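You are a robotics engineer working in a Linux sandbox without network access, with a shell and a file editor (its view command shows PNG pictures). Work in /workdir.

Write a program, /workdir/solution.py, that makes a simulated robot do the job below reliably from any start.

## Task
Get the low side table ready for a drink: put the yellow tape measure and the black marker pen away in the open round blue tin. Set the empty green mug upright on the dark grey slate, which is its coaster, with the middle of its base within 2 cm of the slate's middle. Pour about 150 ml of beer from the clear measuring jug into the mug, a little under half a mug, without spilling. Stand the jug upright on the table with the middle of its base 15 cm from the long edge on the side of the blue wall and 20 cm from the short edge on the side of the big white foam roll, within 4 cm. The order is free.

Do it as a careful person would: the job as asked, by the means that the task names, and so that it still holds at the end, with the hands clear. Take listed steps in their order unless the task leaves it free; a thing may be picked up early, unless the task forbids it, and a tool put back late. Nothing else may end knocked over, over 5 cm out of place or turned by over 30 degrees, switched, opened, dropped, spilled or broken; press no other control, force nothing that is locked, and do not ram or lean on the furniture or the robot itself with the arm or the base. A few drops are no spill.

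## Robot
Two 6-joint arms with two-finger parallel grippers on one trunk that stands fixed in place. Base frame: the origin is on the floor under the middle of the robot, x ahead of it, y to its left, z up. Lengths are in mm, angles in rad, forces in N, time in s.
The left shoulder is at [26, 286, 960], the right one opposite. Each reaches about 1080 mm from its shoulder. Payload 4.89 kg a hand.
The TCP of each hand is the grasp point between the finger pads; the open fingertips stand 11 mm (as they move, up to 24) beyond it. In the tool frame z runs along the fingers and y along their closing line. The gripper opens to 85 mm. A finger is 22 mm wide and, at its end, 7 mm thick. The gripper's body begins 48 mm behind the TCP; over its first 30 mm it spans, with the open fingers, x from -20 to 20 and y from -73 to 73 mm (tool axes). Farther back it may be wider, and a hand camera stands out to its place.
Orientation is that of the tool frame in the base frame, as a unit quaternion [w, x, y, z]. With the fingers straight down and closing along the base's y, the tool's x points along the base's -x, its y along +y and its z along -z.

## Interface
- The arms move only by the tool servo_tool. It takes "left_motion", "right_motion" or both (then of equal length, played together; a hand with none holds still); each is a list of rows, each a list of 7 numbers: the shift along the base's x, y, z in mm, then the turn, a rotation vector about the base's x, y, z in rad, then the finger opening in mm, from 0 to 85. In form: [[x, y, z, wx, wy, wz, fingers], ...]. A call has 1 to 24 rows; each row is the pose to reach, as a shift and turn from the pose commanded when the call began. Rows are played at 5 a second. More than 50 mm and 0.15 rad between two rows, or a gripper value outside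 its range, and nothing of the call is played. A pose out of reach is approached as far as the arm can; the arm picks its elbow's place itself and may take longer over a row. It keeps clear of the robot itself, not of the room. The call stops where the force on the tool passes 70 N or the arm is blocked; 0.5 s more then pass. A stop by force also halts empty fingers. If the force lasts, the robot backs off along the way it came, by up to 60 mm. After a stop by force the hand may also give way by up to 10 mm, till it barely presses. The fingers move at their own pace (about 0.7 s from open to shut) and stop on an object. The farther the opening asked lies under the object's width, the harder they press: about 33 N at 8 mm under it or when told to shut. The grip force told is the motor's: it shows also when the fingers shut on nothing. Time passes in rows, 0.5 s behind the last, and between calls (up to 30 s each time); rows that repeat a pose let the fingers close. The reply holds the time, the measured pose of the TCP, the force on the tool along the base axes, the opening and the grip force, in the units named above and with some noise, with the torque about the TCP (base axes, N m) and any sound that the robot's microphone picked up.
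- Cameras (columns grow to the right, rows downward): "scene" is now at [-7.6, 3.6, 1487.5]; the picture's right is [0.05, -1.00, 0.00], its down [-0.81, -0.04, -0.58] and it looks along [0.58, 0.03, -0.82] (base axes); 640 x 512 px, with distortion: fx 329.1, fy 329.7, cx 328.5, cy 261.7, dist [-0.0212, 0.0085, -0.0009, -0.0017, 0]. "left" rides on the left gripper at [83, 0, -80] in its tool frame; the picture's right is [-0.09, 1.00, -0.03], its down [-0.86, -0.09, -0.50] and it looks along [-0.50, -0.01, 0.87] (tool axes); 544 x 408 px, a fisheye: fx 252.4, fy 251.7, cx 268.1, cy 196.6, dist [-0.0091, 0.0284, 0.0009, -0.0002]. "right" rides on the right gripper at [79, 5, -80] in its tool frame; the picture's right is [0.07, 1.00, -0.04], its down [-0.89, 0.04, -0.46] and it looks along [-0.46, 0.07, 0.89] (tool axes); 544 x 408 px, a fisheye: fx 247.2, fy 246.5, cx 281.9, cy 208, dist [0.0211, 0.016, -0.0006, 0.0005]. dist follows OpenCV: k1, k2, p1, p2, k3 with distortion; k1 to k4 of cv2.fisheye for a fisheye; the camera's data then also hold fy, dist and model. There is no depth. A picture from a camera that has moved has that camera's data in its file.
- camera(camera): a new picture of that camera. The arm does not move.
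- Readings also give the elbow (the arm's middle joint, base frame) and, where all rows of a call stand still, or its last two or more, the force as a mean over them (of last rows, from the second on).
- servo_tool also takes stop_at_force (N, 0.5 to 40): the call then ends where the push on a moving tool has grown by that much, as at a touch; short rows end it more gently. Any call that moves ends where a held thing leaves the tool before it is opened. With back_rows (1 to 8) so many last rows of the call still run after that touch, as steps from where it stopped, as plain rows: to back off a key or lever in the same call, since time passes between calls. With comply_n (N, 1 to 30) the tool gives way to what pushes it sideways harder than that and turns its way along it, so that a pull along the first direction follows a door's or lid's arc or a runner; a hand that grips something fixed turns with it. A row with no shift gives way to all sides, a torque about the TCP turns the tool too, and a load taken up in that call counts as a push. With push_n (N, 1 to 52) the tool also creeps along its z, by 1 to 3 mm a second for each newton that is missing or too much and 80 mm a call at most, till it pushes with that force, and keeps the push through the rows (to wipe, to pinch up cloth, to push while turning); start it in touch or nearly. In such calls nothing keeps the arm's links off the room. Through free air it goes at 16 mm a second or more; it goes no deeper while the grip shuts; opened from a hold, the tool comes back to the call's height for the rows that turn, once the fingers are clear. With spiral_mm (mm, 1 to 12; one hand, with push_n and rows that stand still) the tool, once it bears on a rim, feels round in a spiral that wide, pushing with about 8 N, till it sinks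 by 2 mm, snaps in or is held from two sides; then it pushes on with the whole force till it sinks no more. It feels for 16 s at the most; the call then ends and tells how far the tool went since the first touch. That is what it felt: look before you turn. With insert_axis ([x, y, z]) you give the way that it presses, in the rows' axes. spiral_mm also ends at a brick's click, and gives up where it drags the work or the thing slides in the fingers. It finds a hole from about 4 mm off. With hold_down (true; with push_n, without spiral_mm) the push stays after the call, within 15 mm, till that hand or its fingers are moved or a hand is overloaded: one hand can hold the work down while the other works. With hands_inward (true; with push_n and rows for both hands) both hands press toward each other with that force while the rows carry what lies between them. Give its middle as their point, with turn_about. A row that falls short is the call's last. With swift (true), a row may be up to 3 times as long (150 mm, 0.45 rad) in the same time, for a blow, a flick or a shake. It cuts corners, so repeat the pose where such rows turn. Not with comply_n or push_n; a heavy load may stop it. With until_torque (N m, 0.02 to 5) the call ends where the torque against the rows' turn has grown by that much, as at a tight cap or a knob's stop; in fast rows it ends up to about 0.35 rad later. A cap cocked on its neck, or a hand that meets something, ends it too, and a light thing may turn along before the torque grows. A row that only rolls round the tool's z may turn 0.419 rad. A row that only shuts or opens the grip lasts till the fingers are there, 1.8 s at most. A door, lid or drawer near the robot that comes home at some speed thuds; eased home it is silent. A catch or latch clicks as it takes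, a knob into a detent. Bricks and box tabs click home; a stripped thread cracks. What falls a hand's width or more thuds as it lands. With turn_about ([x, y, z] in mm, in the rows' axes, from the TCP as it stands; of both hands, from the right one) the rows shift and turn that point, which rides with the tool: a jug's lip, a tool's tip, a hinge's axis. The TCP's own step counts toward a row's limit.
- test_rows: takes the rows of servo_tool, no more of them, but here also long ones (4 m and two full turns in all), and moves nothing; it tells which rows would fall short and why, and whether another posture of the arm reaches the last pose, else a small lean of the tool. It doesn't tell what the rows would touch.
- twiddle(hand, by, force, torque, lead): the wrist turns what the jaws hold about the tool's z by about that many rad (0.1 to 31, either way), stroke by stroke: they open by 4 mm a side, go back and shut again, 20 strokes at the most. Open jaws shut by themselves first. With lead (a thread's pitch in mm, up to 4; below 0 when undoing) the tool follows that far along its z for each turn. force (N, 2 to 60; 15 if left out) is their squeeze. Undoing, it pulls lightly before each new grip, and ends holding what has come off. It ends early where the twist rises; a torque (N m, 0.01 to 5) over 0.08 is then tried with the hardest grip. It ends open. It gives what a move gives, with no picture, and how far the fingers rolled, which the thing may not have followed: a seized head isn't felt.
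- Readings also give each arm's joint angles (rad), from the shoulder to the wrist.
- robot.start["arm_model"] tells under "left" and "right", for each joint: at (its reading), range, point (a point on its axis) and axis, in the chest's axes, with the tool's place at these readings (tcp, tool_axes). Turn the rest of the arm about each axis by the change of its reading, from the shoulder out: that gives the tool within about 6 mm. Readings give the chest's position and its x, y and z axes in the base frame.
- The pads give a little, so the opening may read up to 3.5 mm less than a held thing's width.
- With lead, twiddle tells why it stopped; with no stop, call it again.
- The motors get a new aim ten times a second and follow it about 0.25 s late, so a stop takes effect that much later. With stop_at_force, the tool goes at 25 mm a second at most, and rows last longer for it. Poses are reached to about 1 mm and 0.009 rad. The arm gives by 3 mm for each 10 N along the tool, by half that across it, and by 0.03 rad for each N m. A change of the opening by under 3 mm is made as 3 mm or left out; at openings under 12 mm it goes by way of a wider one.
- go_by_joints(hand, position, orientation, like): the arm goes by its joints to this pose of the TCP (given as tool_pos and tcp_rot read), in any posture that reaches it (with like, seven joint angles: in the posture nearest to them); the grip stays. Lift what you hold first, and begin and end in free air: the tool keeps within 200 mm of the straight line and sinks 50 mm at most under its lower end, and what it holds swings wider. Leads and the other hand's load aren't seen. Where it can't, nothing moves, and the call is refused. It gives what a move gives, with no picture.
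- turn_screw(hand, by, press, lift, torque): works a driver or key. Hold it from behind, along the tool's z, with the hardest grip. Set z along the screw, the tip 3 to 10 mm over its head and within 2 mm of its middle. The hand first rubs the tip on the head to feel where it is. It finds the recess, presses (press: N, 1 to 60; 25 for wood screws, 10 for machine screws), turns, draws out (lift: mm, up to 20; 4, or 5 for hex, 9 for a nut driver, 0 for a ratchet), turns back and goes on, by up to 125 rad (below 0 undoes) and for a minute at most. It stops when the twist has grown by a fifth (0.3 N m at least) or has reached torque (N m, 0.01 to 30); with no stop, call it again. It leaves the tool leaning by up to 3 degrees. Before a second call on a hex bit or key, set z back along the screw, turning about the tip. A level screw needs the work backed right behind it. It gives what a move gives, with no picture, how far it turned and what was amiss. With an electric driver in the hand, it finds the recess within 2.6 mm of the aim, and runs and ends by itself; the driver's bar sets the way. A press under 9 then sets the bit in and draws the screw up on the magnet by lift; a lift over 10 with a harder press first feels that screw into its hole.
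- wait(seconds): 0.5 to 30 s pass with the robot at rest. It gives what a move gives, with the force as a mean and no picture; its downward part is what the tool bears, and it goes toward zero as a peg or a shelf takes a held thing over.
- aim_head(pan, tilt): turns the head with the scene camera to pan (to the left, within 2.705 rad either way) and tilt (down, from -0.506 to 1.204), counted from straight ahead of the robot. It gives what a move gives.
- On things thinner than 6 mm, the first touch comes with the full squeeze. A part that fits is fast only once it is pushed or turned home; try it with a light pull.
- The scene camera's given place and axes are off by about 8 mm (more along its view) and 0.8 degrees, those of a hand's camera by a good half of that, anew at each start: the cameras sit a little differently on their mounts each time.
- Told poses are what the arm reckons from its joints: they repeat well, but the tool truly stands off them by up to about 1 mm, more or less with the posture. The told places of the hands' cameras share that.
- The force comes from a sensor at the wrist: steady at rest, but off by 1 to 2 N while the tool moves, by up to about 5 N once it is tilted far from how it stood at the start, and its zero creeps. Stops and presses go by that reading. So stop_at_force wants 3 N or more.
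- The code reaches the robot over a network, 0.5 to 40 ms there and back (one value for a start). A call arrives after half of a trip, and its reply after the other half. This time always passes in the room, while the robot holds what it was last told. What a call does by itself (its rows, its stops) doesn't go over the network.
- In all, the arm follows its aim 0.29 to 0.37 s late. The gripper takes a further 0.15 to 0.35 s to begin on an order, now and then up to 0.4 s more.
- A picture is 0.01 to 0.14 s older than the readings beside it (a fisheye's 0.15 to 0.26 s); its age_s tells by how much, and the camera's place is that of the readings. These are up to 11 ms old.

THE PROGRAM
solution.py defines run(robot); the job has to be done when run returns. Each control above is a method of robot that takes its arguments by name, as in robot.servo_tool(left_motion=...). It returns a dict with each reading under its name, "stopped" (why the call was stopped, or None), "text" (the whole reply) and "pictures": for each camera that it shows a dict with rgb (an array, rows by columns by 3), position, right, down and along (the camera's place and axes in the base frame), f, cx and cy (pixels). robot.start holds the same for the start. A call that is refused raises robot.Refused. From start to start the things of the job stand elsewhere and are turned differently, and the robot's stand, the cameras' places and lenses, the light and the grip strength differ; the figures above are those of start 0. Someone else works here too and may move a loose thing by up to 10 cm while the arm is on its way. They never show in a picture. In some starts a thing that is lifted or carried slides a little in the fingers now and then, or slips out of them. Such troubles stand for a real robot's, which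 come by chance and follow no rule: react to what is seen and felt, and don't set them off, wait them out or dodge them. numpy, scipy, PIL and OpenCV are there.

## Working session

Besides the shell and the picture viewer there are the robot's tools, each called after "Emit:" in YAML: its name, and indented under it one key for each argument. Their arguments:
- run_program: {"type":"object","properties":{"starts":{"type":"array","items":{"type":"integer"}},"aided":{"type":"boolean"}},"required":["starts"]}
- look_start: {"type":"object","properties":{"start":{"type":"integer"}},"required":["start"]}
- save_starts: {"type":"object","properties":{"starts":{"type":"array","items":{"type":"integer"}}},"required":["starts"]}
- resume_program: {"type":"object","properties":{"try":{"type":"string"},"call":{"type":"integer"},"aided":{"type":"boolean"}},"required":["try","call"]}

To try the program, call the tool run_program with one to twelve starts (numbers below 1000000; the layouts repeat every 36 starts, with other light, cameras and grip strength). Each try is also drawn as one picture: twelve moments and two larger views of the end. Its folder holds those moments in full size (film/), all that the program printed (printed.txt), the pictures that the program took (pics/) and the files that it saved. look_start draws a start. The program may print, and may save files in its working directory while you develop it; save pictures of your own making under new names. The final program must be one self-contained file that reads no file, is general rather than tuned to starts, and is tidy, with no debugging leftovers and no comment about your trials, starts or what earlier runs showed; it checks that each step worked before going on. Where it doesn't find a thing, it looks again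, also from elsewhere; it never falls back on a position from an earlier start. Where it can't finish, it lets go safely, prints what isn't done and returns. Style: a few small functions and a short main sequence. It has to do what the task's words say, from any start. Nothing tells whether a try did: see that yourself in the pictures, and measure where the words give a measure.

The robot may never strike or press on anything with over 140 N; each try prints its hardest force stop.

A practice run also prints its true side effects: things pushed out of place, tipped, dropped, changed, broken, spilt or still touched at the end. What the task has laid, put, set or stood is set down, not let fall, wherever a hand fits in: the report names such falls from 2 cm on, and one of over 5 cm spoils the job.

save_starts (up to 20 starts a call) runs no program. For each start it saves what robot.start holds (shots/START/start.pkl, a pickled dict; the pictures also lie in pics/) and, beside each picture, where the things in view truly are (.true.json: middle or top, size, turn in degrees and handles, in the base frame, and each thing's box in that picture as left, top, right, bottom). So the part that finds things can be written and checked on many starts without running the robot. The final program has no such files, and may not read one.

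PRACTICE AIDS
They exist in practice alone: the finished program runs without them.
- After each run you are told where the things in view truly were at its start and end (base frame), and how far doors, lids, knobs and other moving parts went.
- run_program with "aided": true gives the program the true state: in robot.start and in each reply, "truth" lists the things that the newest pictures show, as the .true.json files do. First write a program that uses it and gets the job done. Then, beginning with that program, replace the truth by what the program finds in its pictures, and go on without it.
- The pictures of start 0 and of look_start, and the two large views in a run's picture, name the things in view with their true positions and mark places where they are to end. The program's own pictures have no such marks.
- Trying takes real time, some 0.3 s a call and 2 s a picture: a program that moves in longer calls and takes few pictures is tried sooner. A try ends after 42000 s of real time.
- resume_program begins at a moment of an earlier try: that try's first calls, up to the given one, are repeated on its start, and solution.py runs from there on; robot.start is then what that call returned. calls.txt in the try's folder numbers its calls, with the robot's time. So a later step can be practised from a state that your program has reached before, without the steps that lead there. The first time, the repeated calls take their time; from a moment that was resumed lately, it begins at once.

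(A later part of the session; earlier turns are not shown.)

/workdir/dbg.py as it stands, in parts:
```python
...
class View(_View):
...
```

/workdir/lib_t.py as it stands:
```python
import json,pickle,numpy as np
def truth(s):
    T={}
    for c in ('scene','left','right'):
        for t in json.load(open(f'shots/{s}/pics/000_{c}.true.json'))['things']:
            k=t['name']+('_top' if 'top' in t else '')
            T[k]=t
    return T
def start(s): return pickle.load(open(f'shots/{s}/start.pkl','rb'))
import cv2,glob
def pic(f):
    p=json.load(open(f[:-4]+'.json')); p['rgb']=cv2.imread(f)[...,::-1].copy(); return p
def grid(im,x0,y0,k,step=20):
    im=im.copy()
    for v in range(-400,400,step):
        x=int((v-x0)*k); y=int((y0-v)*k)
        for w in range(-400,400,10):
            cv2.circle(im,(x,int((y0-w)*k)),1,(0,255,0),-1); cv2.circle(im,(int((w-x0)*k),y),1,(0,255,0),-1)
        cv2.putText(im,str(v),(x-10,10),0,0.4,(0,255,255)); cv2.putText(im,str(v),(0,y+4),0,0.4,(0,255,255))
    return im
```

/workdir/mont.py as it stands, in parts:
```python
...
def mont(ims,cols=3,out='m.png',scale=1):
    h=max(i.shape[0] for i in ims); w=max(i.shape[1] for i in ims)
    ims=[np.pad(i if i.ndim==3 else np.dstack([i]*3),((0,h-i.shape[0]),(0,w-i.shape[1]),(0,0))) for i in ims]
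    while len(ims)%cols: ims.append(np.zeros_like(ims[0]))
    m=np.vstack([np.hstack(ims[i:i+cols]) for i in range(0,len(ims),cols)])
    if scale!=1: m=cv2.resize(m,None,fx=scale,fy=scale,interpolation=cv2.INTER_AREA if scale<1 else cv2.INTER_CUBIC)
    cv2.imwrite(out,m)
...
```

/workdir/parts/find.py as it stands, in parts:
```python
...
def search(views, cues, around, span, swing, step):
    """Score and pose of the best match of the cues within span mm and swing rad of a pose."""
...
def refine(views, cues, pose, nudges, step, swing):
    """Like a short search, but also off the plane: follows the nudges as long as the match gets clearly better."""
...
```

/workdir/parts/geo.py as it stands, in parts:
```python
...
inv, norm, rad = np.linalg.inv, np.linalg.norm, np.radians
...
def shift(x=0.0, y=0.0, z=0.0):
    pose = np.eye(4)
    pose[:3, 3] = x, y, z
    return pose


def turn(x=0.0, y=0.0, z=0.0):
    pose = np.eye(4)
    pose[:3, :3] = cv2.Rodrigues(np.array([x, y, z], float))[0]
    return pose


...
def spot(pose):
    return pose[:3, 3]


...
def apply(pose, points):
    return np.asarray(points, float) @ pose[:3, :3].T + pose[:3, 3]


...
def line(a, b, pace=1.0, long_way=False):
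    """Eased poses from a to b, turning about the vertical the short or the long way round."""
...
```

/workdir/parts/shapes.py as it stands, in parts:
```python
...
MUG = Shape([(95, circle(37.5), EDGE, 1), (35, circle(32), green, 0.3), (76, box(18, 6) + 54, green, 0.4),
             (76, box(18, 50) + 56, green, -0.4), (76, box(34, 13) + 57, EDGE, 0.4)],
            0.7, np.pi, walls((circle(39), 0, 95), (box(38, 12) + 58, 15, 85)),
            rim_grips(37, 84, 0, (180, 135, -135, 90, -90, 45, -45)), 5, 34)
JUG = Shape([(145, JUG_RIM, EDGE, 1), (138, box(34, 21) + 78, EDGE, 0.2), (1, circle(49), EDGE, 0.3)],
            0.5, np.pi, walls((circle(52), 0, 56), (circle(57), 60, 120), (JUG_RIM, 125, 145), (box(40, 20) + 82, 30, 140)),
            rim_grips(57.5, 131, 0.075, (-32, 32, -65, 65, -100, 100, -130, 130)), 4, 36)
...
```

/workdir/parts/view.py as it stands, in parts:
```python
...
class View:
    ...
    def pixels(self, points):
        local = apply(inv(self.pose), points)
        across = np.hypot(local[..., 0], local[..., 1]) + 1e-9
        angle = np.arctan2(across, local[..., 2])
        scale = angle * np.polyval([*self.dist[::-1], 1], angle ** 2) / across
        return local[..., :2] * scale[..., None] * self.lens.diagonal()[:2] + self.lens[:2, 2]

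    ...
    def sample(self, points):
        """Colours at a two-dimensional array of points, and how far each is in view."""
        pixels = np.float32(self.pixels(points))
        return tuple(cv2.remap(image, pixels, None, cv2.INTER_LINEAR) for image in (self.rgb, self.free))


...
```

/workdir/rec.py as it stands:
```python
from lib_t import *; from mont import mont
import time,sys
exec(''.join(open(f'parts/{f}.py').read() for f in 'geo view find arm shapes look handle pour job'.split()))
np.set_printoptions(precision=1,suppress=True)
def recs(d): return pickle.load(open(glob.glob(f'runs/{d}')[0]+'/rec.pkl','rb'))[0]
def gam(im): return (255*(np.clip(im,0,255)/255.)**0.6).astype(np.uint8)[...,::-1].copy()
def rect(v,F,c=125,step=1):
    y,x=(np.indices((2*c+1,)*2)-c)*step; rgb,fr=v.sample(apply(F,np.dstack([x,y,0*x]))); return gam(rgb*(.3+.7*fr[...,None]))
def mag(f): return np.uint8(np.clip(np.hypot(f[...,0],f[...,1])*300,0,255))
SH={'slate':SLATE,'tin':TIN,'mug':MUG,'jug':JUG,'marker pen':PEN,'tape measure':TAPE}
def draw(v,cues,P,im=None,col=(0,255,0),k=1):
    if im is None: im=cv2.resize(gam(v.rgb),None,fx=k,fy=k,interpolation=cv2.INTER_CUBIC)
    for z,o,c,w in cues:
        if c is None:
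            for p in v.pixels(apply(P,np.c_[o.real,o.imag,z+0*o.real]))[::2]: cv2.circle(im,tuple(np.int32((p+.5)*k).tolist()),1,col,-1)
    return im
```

View /workdir/m.png

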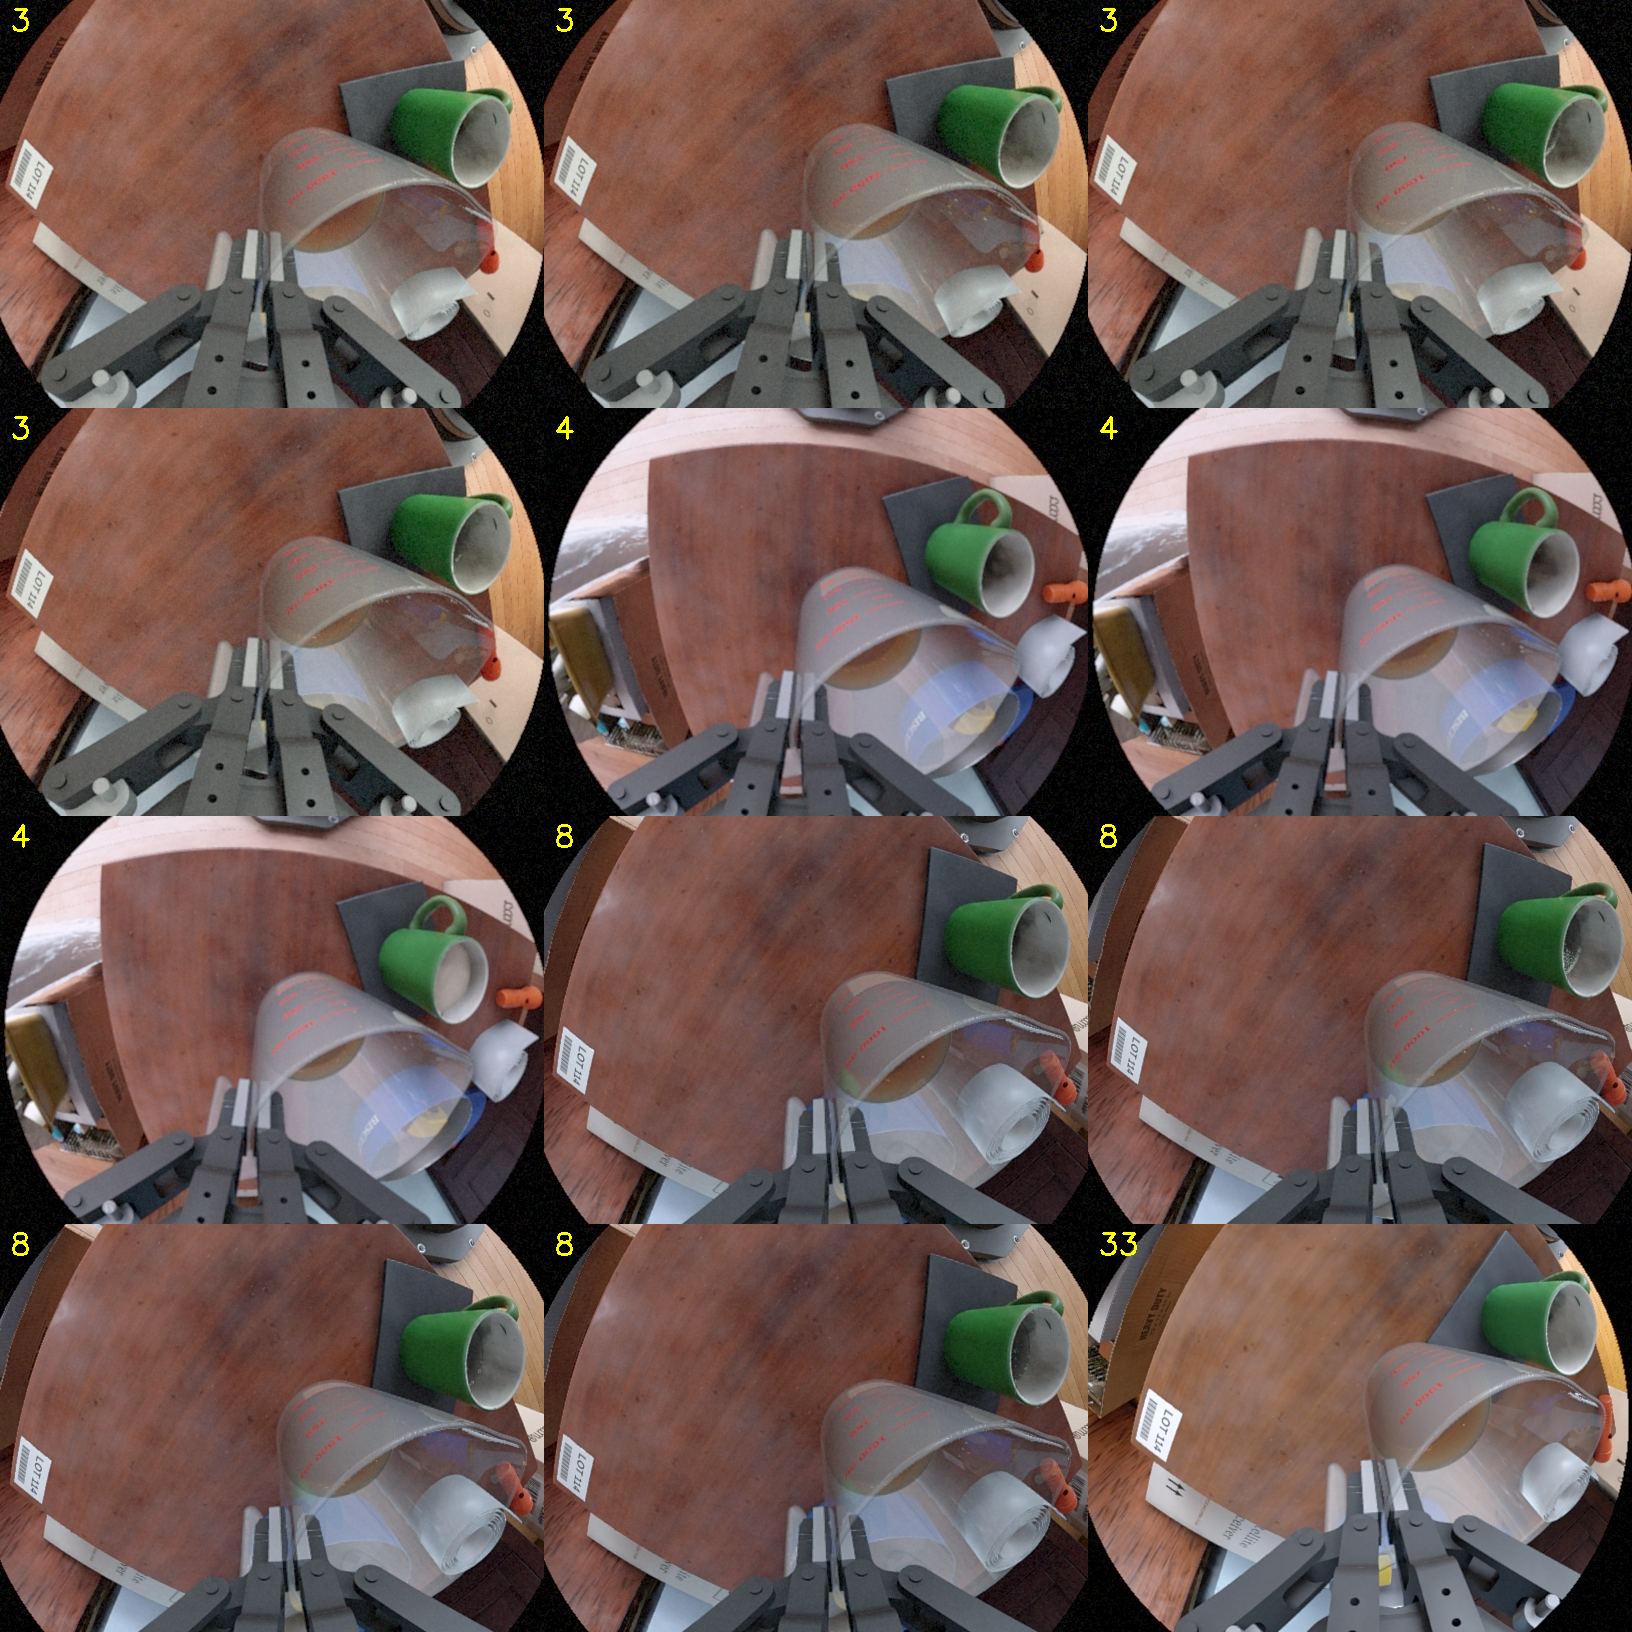

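```bash
cd /workdir && tail -5 runs/015_start33/calls.txt | cut -c1-300; ls runs/015_start33 | head; cat > t.py <<'P'
from rec import *
ims=[]
for s in (3,4,8,33):
    R=recs(f'015_start{s}')
    r=[r for r in R if r[0]=='locate' and r[1]=='mug'][-1]
    for a in r[2]:
        v=View(*a); c=v.pixels(apply(r[6],[0,0,70])); x,y=np.int32(c)
        im=gam(np.pad(np.asarray(a[0]['rgb'],float),((70,70),(70,70),(0,0))))[y+5:y+135,x+5:x+135]; im=cv2.resize(im,None,fx=3,fy=3,interpolation=cv2.INTER_CUBIC); cv2.putText(im,str(s),(10,30),0,1,(0,255,255),2); ims.append(im)
    r=[r for r in R if r[0]=='study'][-1]; ims.append(gam(np.asarray(r[2][0][0]['rgb'],float))[:390,154:])
mont(ims,4)
P
python3 t.py
```

```text
345 586.3 s wait
346 586.3 s camera
347 590.4 s servo_tool
348 591.3 s servo_tool
349 596.2 s servo_tool
calls.txt
film
film.png
pics
printed.txt
rec.pkl
solution.py
```

View /workdir/m.png

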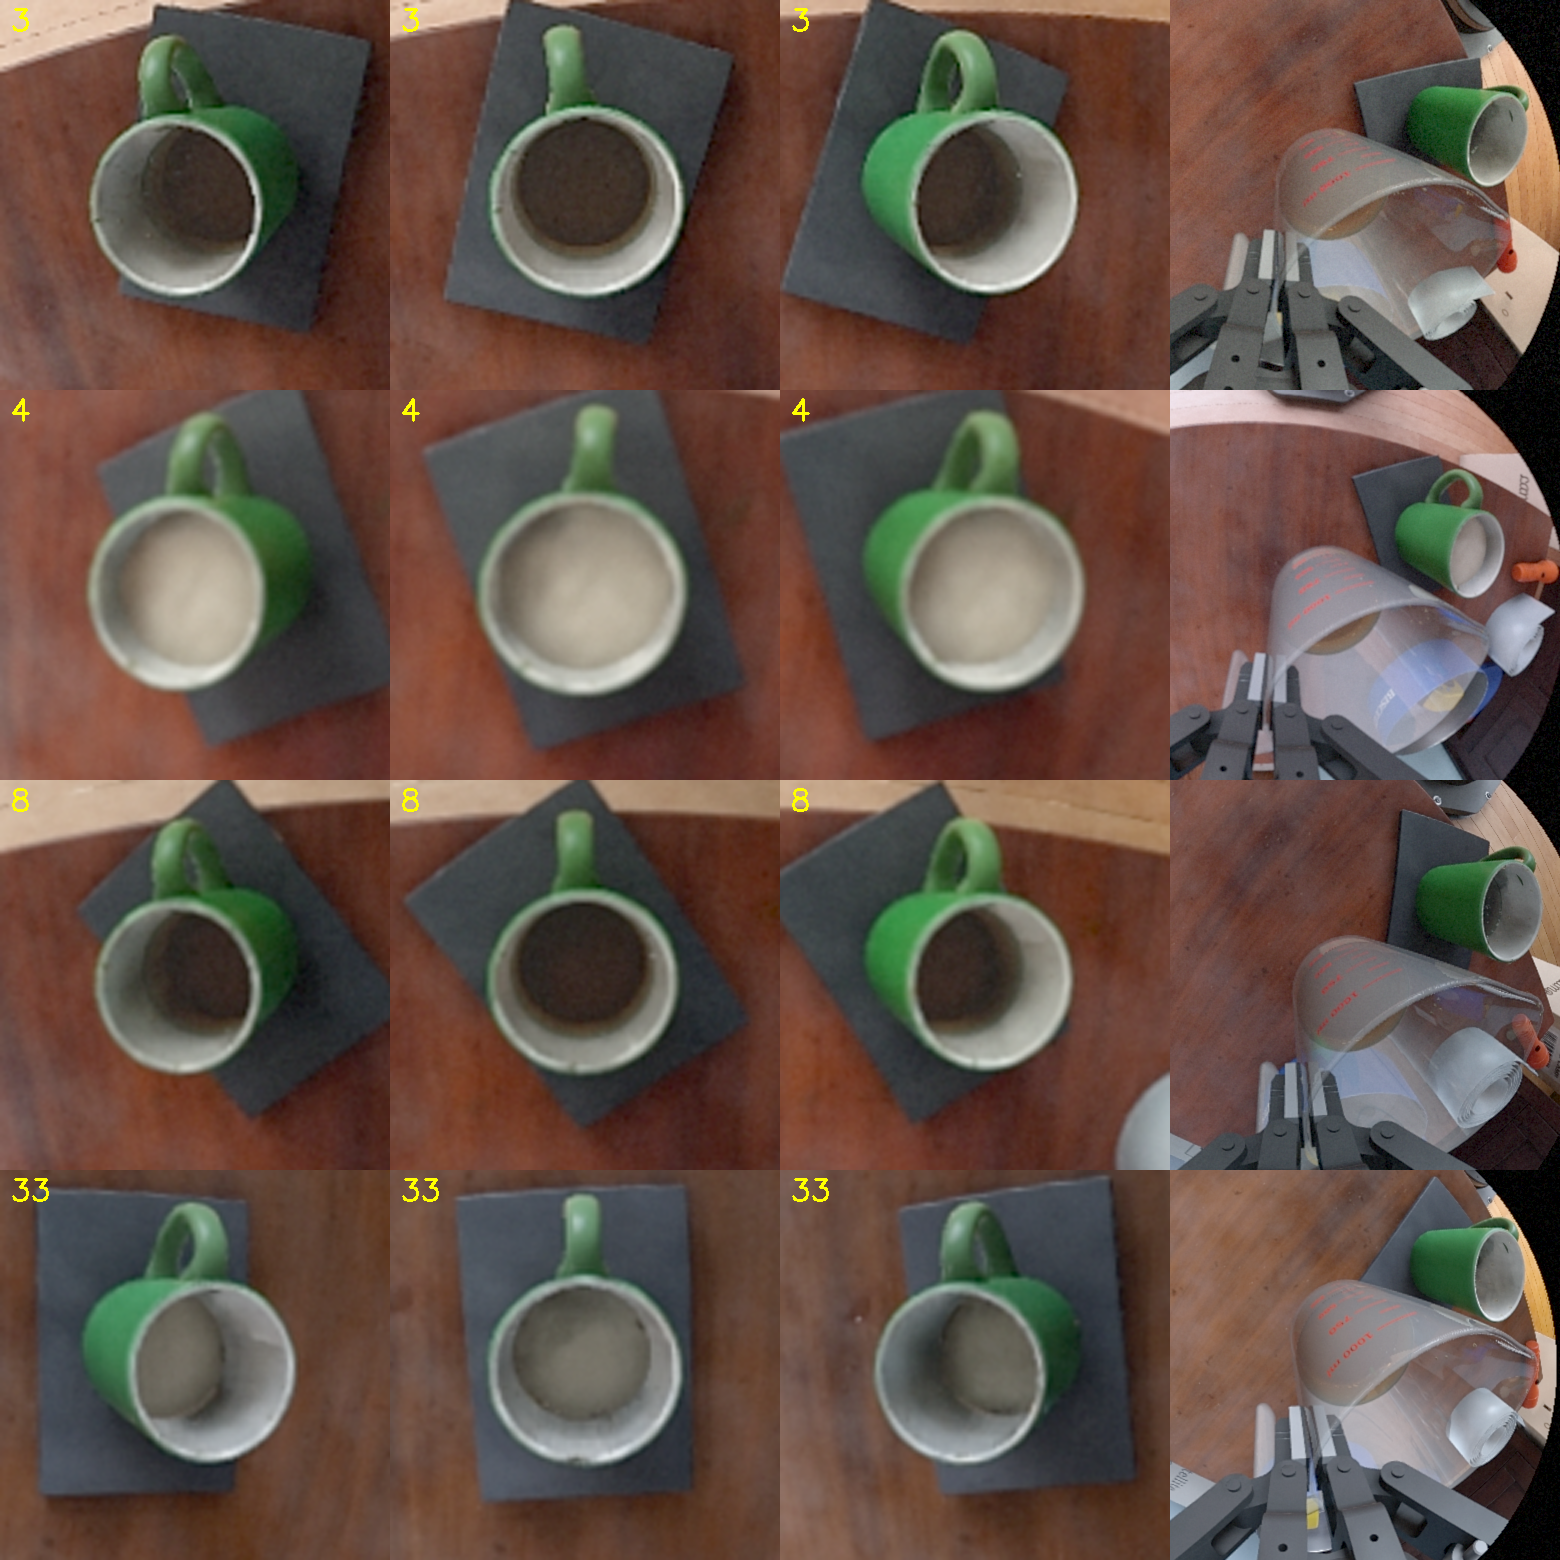

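```bash
cd /workdir && ls runs; for d in runs/00[5-9]*; do echo $d; head -c 2500 $d/printed.txt; done; cat > t.py <<'P'
from rec import *
ims=[]
for s in (3,4,8,33):
    R=recs(f'015_start{s}')
    r=[r for r in R if r[0]=='locate' and r[1]=='mug'][-1]
    for a in r[2]:
        v=View(*a); P=r[5]; _,P=search([v],MUG.cues[:1],P,6,0,.5)
        h=np.arange(100,0,-.25); cam=spot(inv(P)@v.pose)
        wall=np.outer(35+0*h,-np.exp(1j*(np.arctan2(cam[1],cam[0])+np.linspace(-1.3,1.3,130))))
        rgb,fr=v.sample(apply(P,np.dstack([wall.real,wall.imag,h[:,None]+0*wall.real]))); im=gam(rgb)
        for z in range(10,100,10): cv2.line(im,(0,400-4*z),(8,400-4*z),(0,0,255)); cv2.putText(im,str(z),(9,404-4*z),0,.35,(0,255,255))
        ims.append(im)
mont(ims,12)
P
python3 t.py
```

```text
003_start2
004_start2
005_start2
006_start3
007_start3
008_start3
009_start3
010_start1
010_start10
010_start13
010_start15
010_start30
010_start34
011_start12
011_start2
011_start33
011_start8
012_start12
012_start2
013_start2
014_start12
014_start18
014_start22
014_start33
014_start34
014_start8
015_start3
015_start33
015_start4
015_start8
runs/005_start2
None
grip marker pen t 16.8 [ 594.7 -247.6  472.6] w 15.2 40.4 F [0.48, 0.51, 0.25] [-0.04, 0.02, -0.04]
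    marker pen [595.0, -248.0, 453.0] -9.0 89
weight 1.35
    marker pen [595.0, -248.0, 569.0] -11.0 89
    marker pen [835.0, -5.0, 466.0] 31.0 89
stopped in row 6 (left hand): the force on the tool changed by as much as was asked; the commanded pose now lies on the row's line, as far along as the tool got
set at [ 0.27694338 -0.65617215  2.60006584]
    marker pen [836.0, -5.0, 457.0] 32.0 89
None
grip tape measure t 47.4 [547.   99.7 507.6] w 38.0 40.8 F [-0.56, -0.48, 0.33] [0.01, 0.03, 0.02]
    tape measure [547.0, 100.0, 482.0] 52.0 0
weight 4.0
    tape measure [547.0, 100.0, 591.0] 53.0 0
    tape measure [879.0, 33.0, 494.0] -55.0 0
stopped in row 5 (left hand): the force on the tool changed by as much as was asked; the commanded pose now lies on the row's line, as far along as the tool got
set at [ 0.76072494 -0.16520799  3.80065291]
    tape measure [879.0, 33.0, 486.0] -55.0 0
None
grip mug t 83.8 [ 754.7 -340.2  534.9] w 0.0 33.2 F [0.08, 0.47, 0.26] [-0.09, 0.05, 0.0]
    mug [829.0, -329.0, 492.0] -4.0 0
weight 1.1300000000000001
    mug [829.0, -329.0, 492.0] -4.0 0
    mug [829.0, -329.0, 492.0] -4.0 0
None
set at [-0.86210402  0.19890193 -9.43734554]
    mug [829.0, -329.0, 492.0] -4.0 0
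None
grip measuring jug t 110.1 [ 723.3 -184.   582.3] w 0.0 32.6 F [-0.23, 0.77, 0.16] [-0.1, -0.03, -0.01]
    measuring jug [823.0, -188.0, 517.0] -132.0 0
weight 0.30000000000000004
    measuring jug [823.0, -188.0, 517.0] -132.0 0
    measuring jug [823.0, -188.0, 517.0] -132.0 0
None
set at [ 0.6470209  -0.58922372 -9.44089444]
    measuring jug [823.0, -188.0, 517.0] -132.0 0
None
handle t 146.5 [ 770.  -247.1  566.7] w 21.7 39.9 F [0.8, 4.06, -2.06] [-0.13, 0.12, -0.25]
    measuring jug [822.0, -188.0, 518.0] -132.0 0
weight 4.85
lifted t 151.9 [ 770.7 -246.5  592.3] w 21.7 41.1 F [1.49, 4.33, -6.95] [-0.42, 0.3, -0.21]
    measuring jug [817.0, -195.0, 528.0] -132.0 11
weight 4.74
weight 4.65
weight 4.539999999999999
    measuring jug [817.0, -195.0, 528.0] -132.0 11
weight -1.6300000000000001 -1.6700000000000002
weight -5.27 -5.21
weight -6.109999999999999 -6.03
weight -2.95 -2.96
    measuring jug [817.0, -194.0, 528.0] -132.0 11
end t 206.3 [ 771.1 -245.8  591.6] w 21.7 40.5 F [-0.08, 2.51, 0.86] [-0.12, 0.07, -0.15]
[[0.47010804585970967, 0.7486370453524474, 0.46748368906724785, 771.1], [0.5333857604381467, -0.6629757584671276, 0.525321runs/006_start3
    mug [611.0, -235.0, 495.0] 2.0 0
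None
grip mug t 13.3 [ 590.5 -199.   538.3] w 5.5 36.3 F [-0.57, -0.61, 1.51] [-0.14, -0.03, 0.0]
    mug [610.0, -235.0, 496.0] -1.0 0
weight 4.1
    mug [610.0, -233.0, 524.0] -1.0 2
    mug [580.0, 66.0, 515.0] 8.0 1
stopped in row 6 (right hand): the force on the tool changed by as much as was asked; the commanded pose now lies on the row's line, as far along as the tool got
set at [ 0.60807284 -0.65101735  1.02274403]
    mug [580.0, 67.0, 504.0] 8.0 0
    measuring jug [801.0, -141.0, 520.0] -87.0 0
None
grip measuring jug t 40.7 [ 741.7 -127.8  586. ] w 5.2 35.7 F [1.24, -0.01, 0.73] [0.01, 0.06, -0.01]
    measuring jug [800.0, -139.0, 520.0] -86.0 0
weight 5.239999999999999
    measuring jug [799.0, -139.0, 550.0] -86.0 0
    measuring jug [803.0, -77.0, 533.0] -72.0 0
stopped in row 7 (right hand): the force on the tool changed by as much as was asked; the commanded pose now lies on the row's line, as far along as the tool got
set at [-0.22048847  0.31576187  0.24817506]
    measuring jug [803.0, -77.0, 520.0] -71.0 0
None
open t 69.7 [ 825.1 -154.8  546.6] w 32.8 0.0 F [-2.16, 0.25, 3.1] [-0.25, 0.1, -0.19]
handle t 73.1 [ 824.9 -154.7  546.9] w 9.9 37.2 F [-2.15, 3.15, 3.2] [-0.02, 0.07, -0.15]
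    measuring jug [813.0, -73.0, 520.0] -66.0 0
weight 5.82
lifted t 79.2 [ 825.8 -154.7  596.4] w 10.4 36.6 F [-1.04, 2.03, -2.72] [-0.76, 0.09, -0.24]
    measuring jug [824.0, -74.0, 558.0] -72.0 9
weight 5.859999999999999
weight 5.88
weight 5.890000000000001
    measuring jug [825.0, -74.0, 558.0] -72.0 9
weight 5.3100000000000005 5.3100000000000005
weight 5.16 5.140000000000001
weight 5.51 5.53
weight 4.98 4.970000000000001
    measuring jug [822.0, -73.0, 560.0] -72.0 7
end t 136.1 [ 824.1 -155.2  597.3] w 10.4 36.9 F [-1.15, 1.85, -1.87] [-0.8, 0.19, -0.24]
[801.69653306 -77.48737346 571.70927903]
runs/007_start3
None
rim t 38.6 [ 772.  -175.8  585.7] w 3.5 33.8 F [1.27, -0.75, 0.96] [0.03, -0.09, -0.1]
weight 6.199999999999999
    measuring jug [800.0, -139.0, 551.0] -86.0 0
eye t 56.6 [597.5 198.6 632.8] w 85.3 0.0 F None [0.06, -0.14, 0.04]
    measuring jug [678.0, 31.0, 576.0] -14.0 38
{'name': 'mug', 'centre': [579.0, 68.0, 504.0], 'size': [116.0, 78.0, 95.0], 'yaw': 8.0, 'tilt': 0, 'foot_top_z': [457.0, 552.0], 'handles': [[632.0, 75.0, 512.0]]}
50 [3.17, 3.16, 3.16, 3.18] [680.  33. 596.]    measuring jug [677.0, 32.0, 594.0] -13.0 49
55 [2.99, 3.01, 3.03, 3.04] [678.  33. 607.]    measuring jug [675.0, 31.0, 605.0] -12.0 53
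58 [2.35, 2.35, 2.35, 2.33] [676.  33. 612.]    measuring jug [673.0, 32.0, 610.0] -13.0 56
60 [2.54, 2.55, 2.54, 2.49] [675.  34. 615.]    measuring jug [672.0, 33.0, 613.0] -12.0 58
62 [2.24, 2.17, 2.12, 2.11] [673.  35. 619.]    measuring jug [670.0, 33.0, 617.0] -12.0 60
64 [1.86, 1.78, 1.72, 1.68] [672.  34. 623.]    measuring jug [669.0, 33.0, 621.0] -12.0 61
66 [1.44, 1.35, 1.29, 1.25] [671.  35. 626.]    measuring jug [667.0, 34.0, 624.0] -12.0 64
68 [1.33, 1.24, 1.2, 1.15] [669.  35. 630.]    measuring jug [666.0, 33.0, 627.0] -12.0 65
70 [0.43, 0.36, 0.29, 0.24] [667.  36. 634.]    measuring jug [664.0, 34.0, 631.0] -11.0 68
72 [0.47, 0.44, 0.37, 0.37] [665.  37. 637.]    measuring jug [662.0, 35.0, 634.0] -11.0 69
74 [-0.26, -0.36, -0.39, -0.46] [664.  37. 639.]    measuring jug [661.0, 35.0, 637.0] -11.0 71
76 [-0.7, -0.78, -0.81, -0.79] [661.  37. 643.]    measuring jug [658.0, 36.0, 640.0] -11.0 74
78 [-0.93, -0.98, -1.09, -1.09] [658.  38. 647.]    measuring jug [655.0, 37.0, 644.0] -7.0 76
{'name': 'mug', 'centre': [579.0, 68.0, 504.0], 'size': [116.0, 78.0, 95.0], 'yaw': 8.0, 'tilt': 0, 'foot_top_z': [457.0, 552.0], 'handles': [[632.0, 75.0, 512.0]]} {'name': 'measuring jug', 'centre': [655.0, 37.0, 644.0], 'size': [173.0, 120.0, 145.0], 'yaw': -7.0, 'tilt': 76, 'foot_top_z': [539.0, 748.0], 'handles': [[669.0, 36.0, 723.0]]}
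weight 3.03
    measuring jug [708.0, 23.0, 546.0] -14.0 3
runs/008_start3
58.0 63.6 -0.94; Traceback (most recent call last):
  File "<frozen runpy>", line 203, in _run_module_as_main
  File "<frozen runpy>", line 88, in _run_code
  File "solution.py", line 225, in run
    R.play([tipped(mug,h,t,OFF,HIGH)@g]); print(t,R.reply['time'],round(w0+R.reply['right_force'][2],2),end='; '); snap(L)
                                                                                                                   ~~~~^^^
  File "solution.py", line 192, in snap
    T=tdict(a.robot.camera(camera=a.hand))
  File "solution.py", line 186, in tdict
    def tdict(r): return {t['name']+('_top' if 'top' in t else ''):t for t in r['truth']}
                                                                              ~^^^^^^^^^
KeyError: 'truth'
runs/009_start3
56 59.9 [-0.6, 1.4, -3.2];     measuring jug [683.0, 37.0, 605.0] -11.0 56
60 61.0 [-0.3, 1.1, -2.5];     measuring jug [680.0, 38.0, 613.0] -11.0 59
63 62.0 [-0.9, 1.1, -2.2];     measuring jug [679.0, 39.0, 619.0] -11.0 62
66 63.1 [-0.1, 1.4, -1.2];     measuring jug [676.0, 39.0, 624.0] -10.0 65
69 64.2 [-0.3, 1.4, -1.3];     measuring jug [674.0, 40.0, 630.0] -10.0 68
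48 65.7 [-0.2, 1.5, -1.4];     measuring jug [685.0, 36.0, 589.0] -12.0 47
    measuring jug [711.0, 30.0, 539.0] -13.0 0
```

View /workdir/m.png

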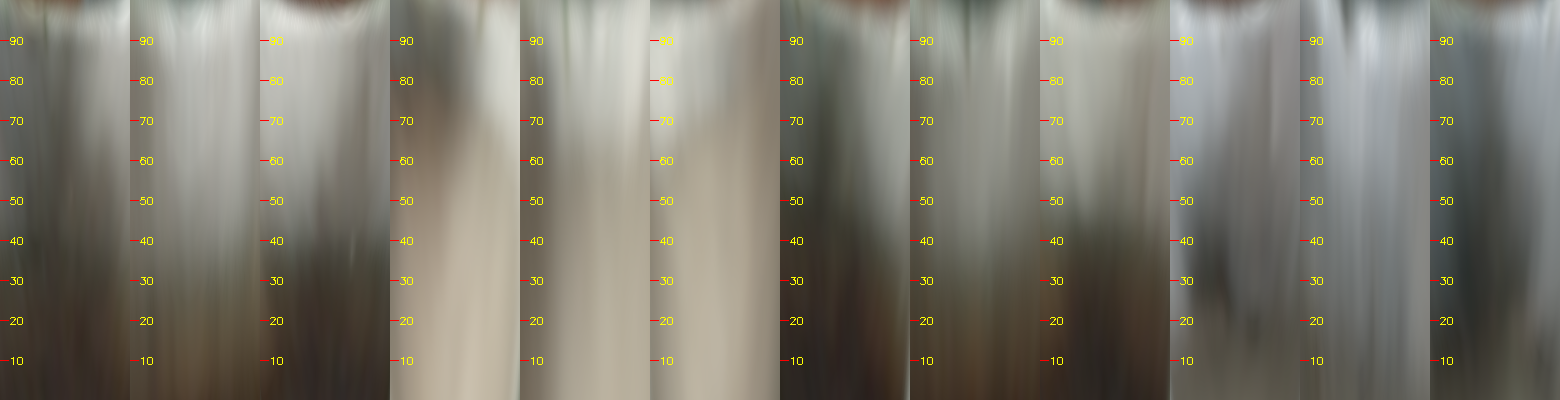

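```bash
cd /workdir && cat > t.py <<'P'
from rec import *
ims=[];ims2=[]
def fit(view,jug):
    rim=shift(z=145)
    for step in (2, 1):
        nudges = [shift(z=step), rim @ turn(x=0.01 * step) @ inv(rim), rim @ turn(y=0.01 * step) @ inv(rim)]
        score, jug = refine([view], JUG.cues, jug, nudges, step, 0)
    return score,jug
for s in (3,4,8,33):
    for r in recs(f'015_start{s}'):
        if r[0]!='study': continue
        v=View(*r[2][0]); sc,jug=fit(v,r[3]); print(s,round(sc,2),spot(inv(jug)@v.pose))
        raw=np.asarray(r[2][0][0]['rgb'],float)
        x,y=np.int32(v.pixels(apply(jug,[0,0,60]))); im=cv2.resize(gam(raw*1.3),None,fx=2,fy=2,interpolation=cv2.INTER_CUBIC)
        ims.append(im[2*y-170:2*y+170,2*x-170:2*x+230])
mont(ims,4)
P
python3 t.py
```

```text
3 0.34 [  16.  -103.9  205.2]
3 0.32 [  15.  -105.2  202.1]
3 0.28 [  14.8 -104.4  202.3]
3 0.35 [  16.6 -103.8  205.4]
4 0.5 [   6.4 -106.7  211.7]
4 0.48 [   7.7 -108.3  214.8]
4 0.5 [   5.7 -107.6  214.1]
8 0.37 [   7.2 -109.   211. ]
8 0.33 [   7.3 -108.2  213.1]
8 0.37 [   6.5 -105.5  209.5]
8 0.38 [   3.8 -106.7  208.4]
33 0.33 [  19.4 -105.1  206.4]
33 0.31 [  25.7 -109.2  213.3]
```

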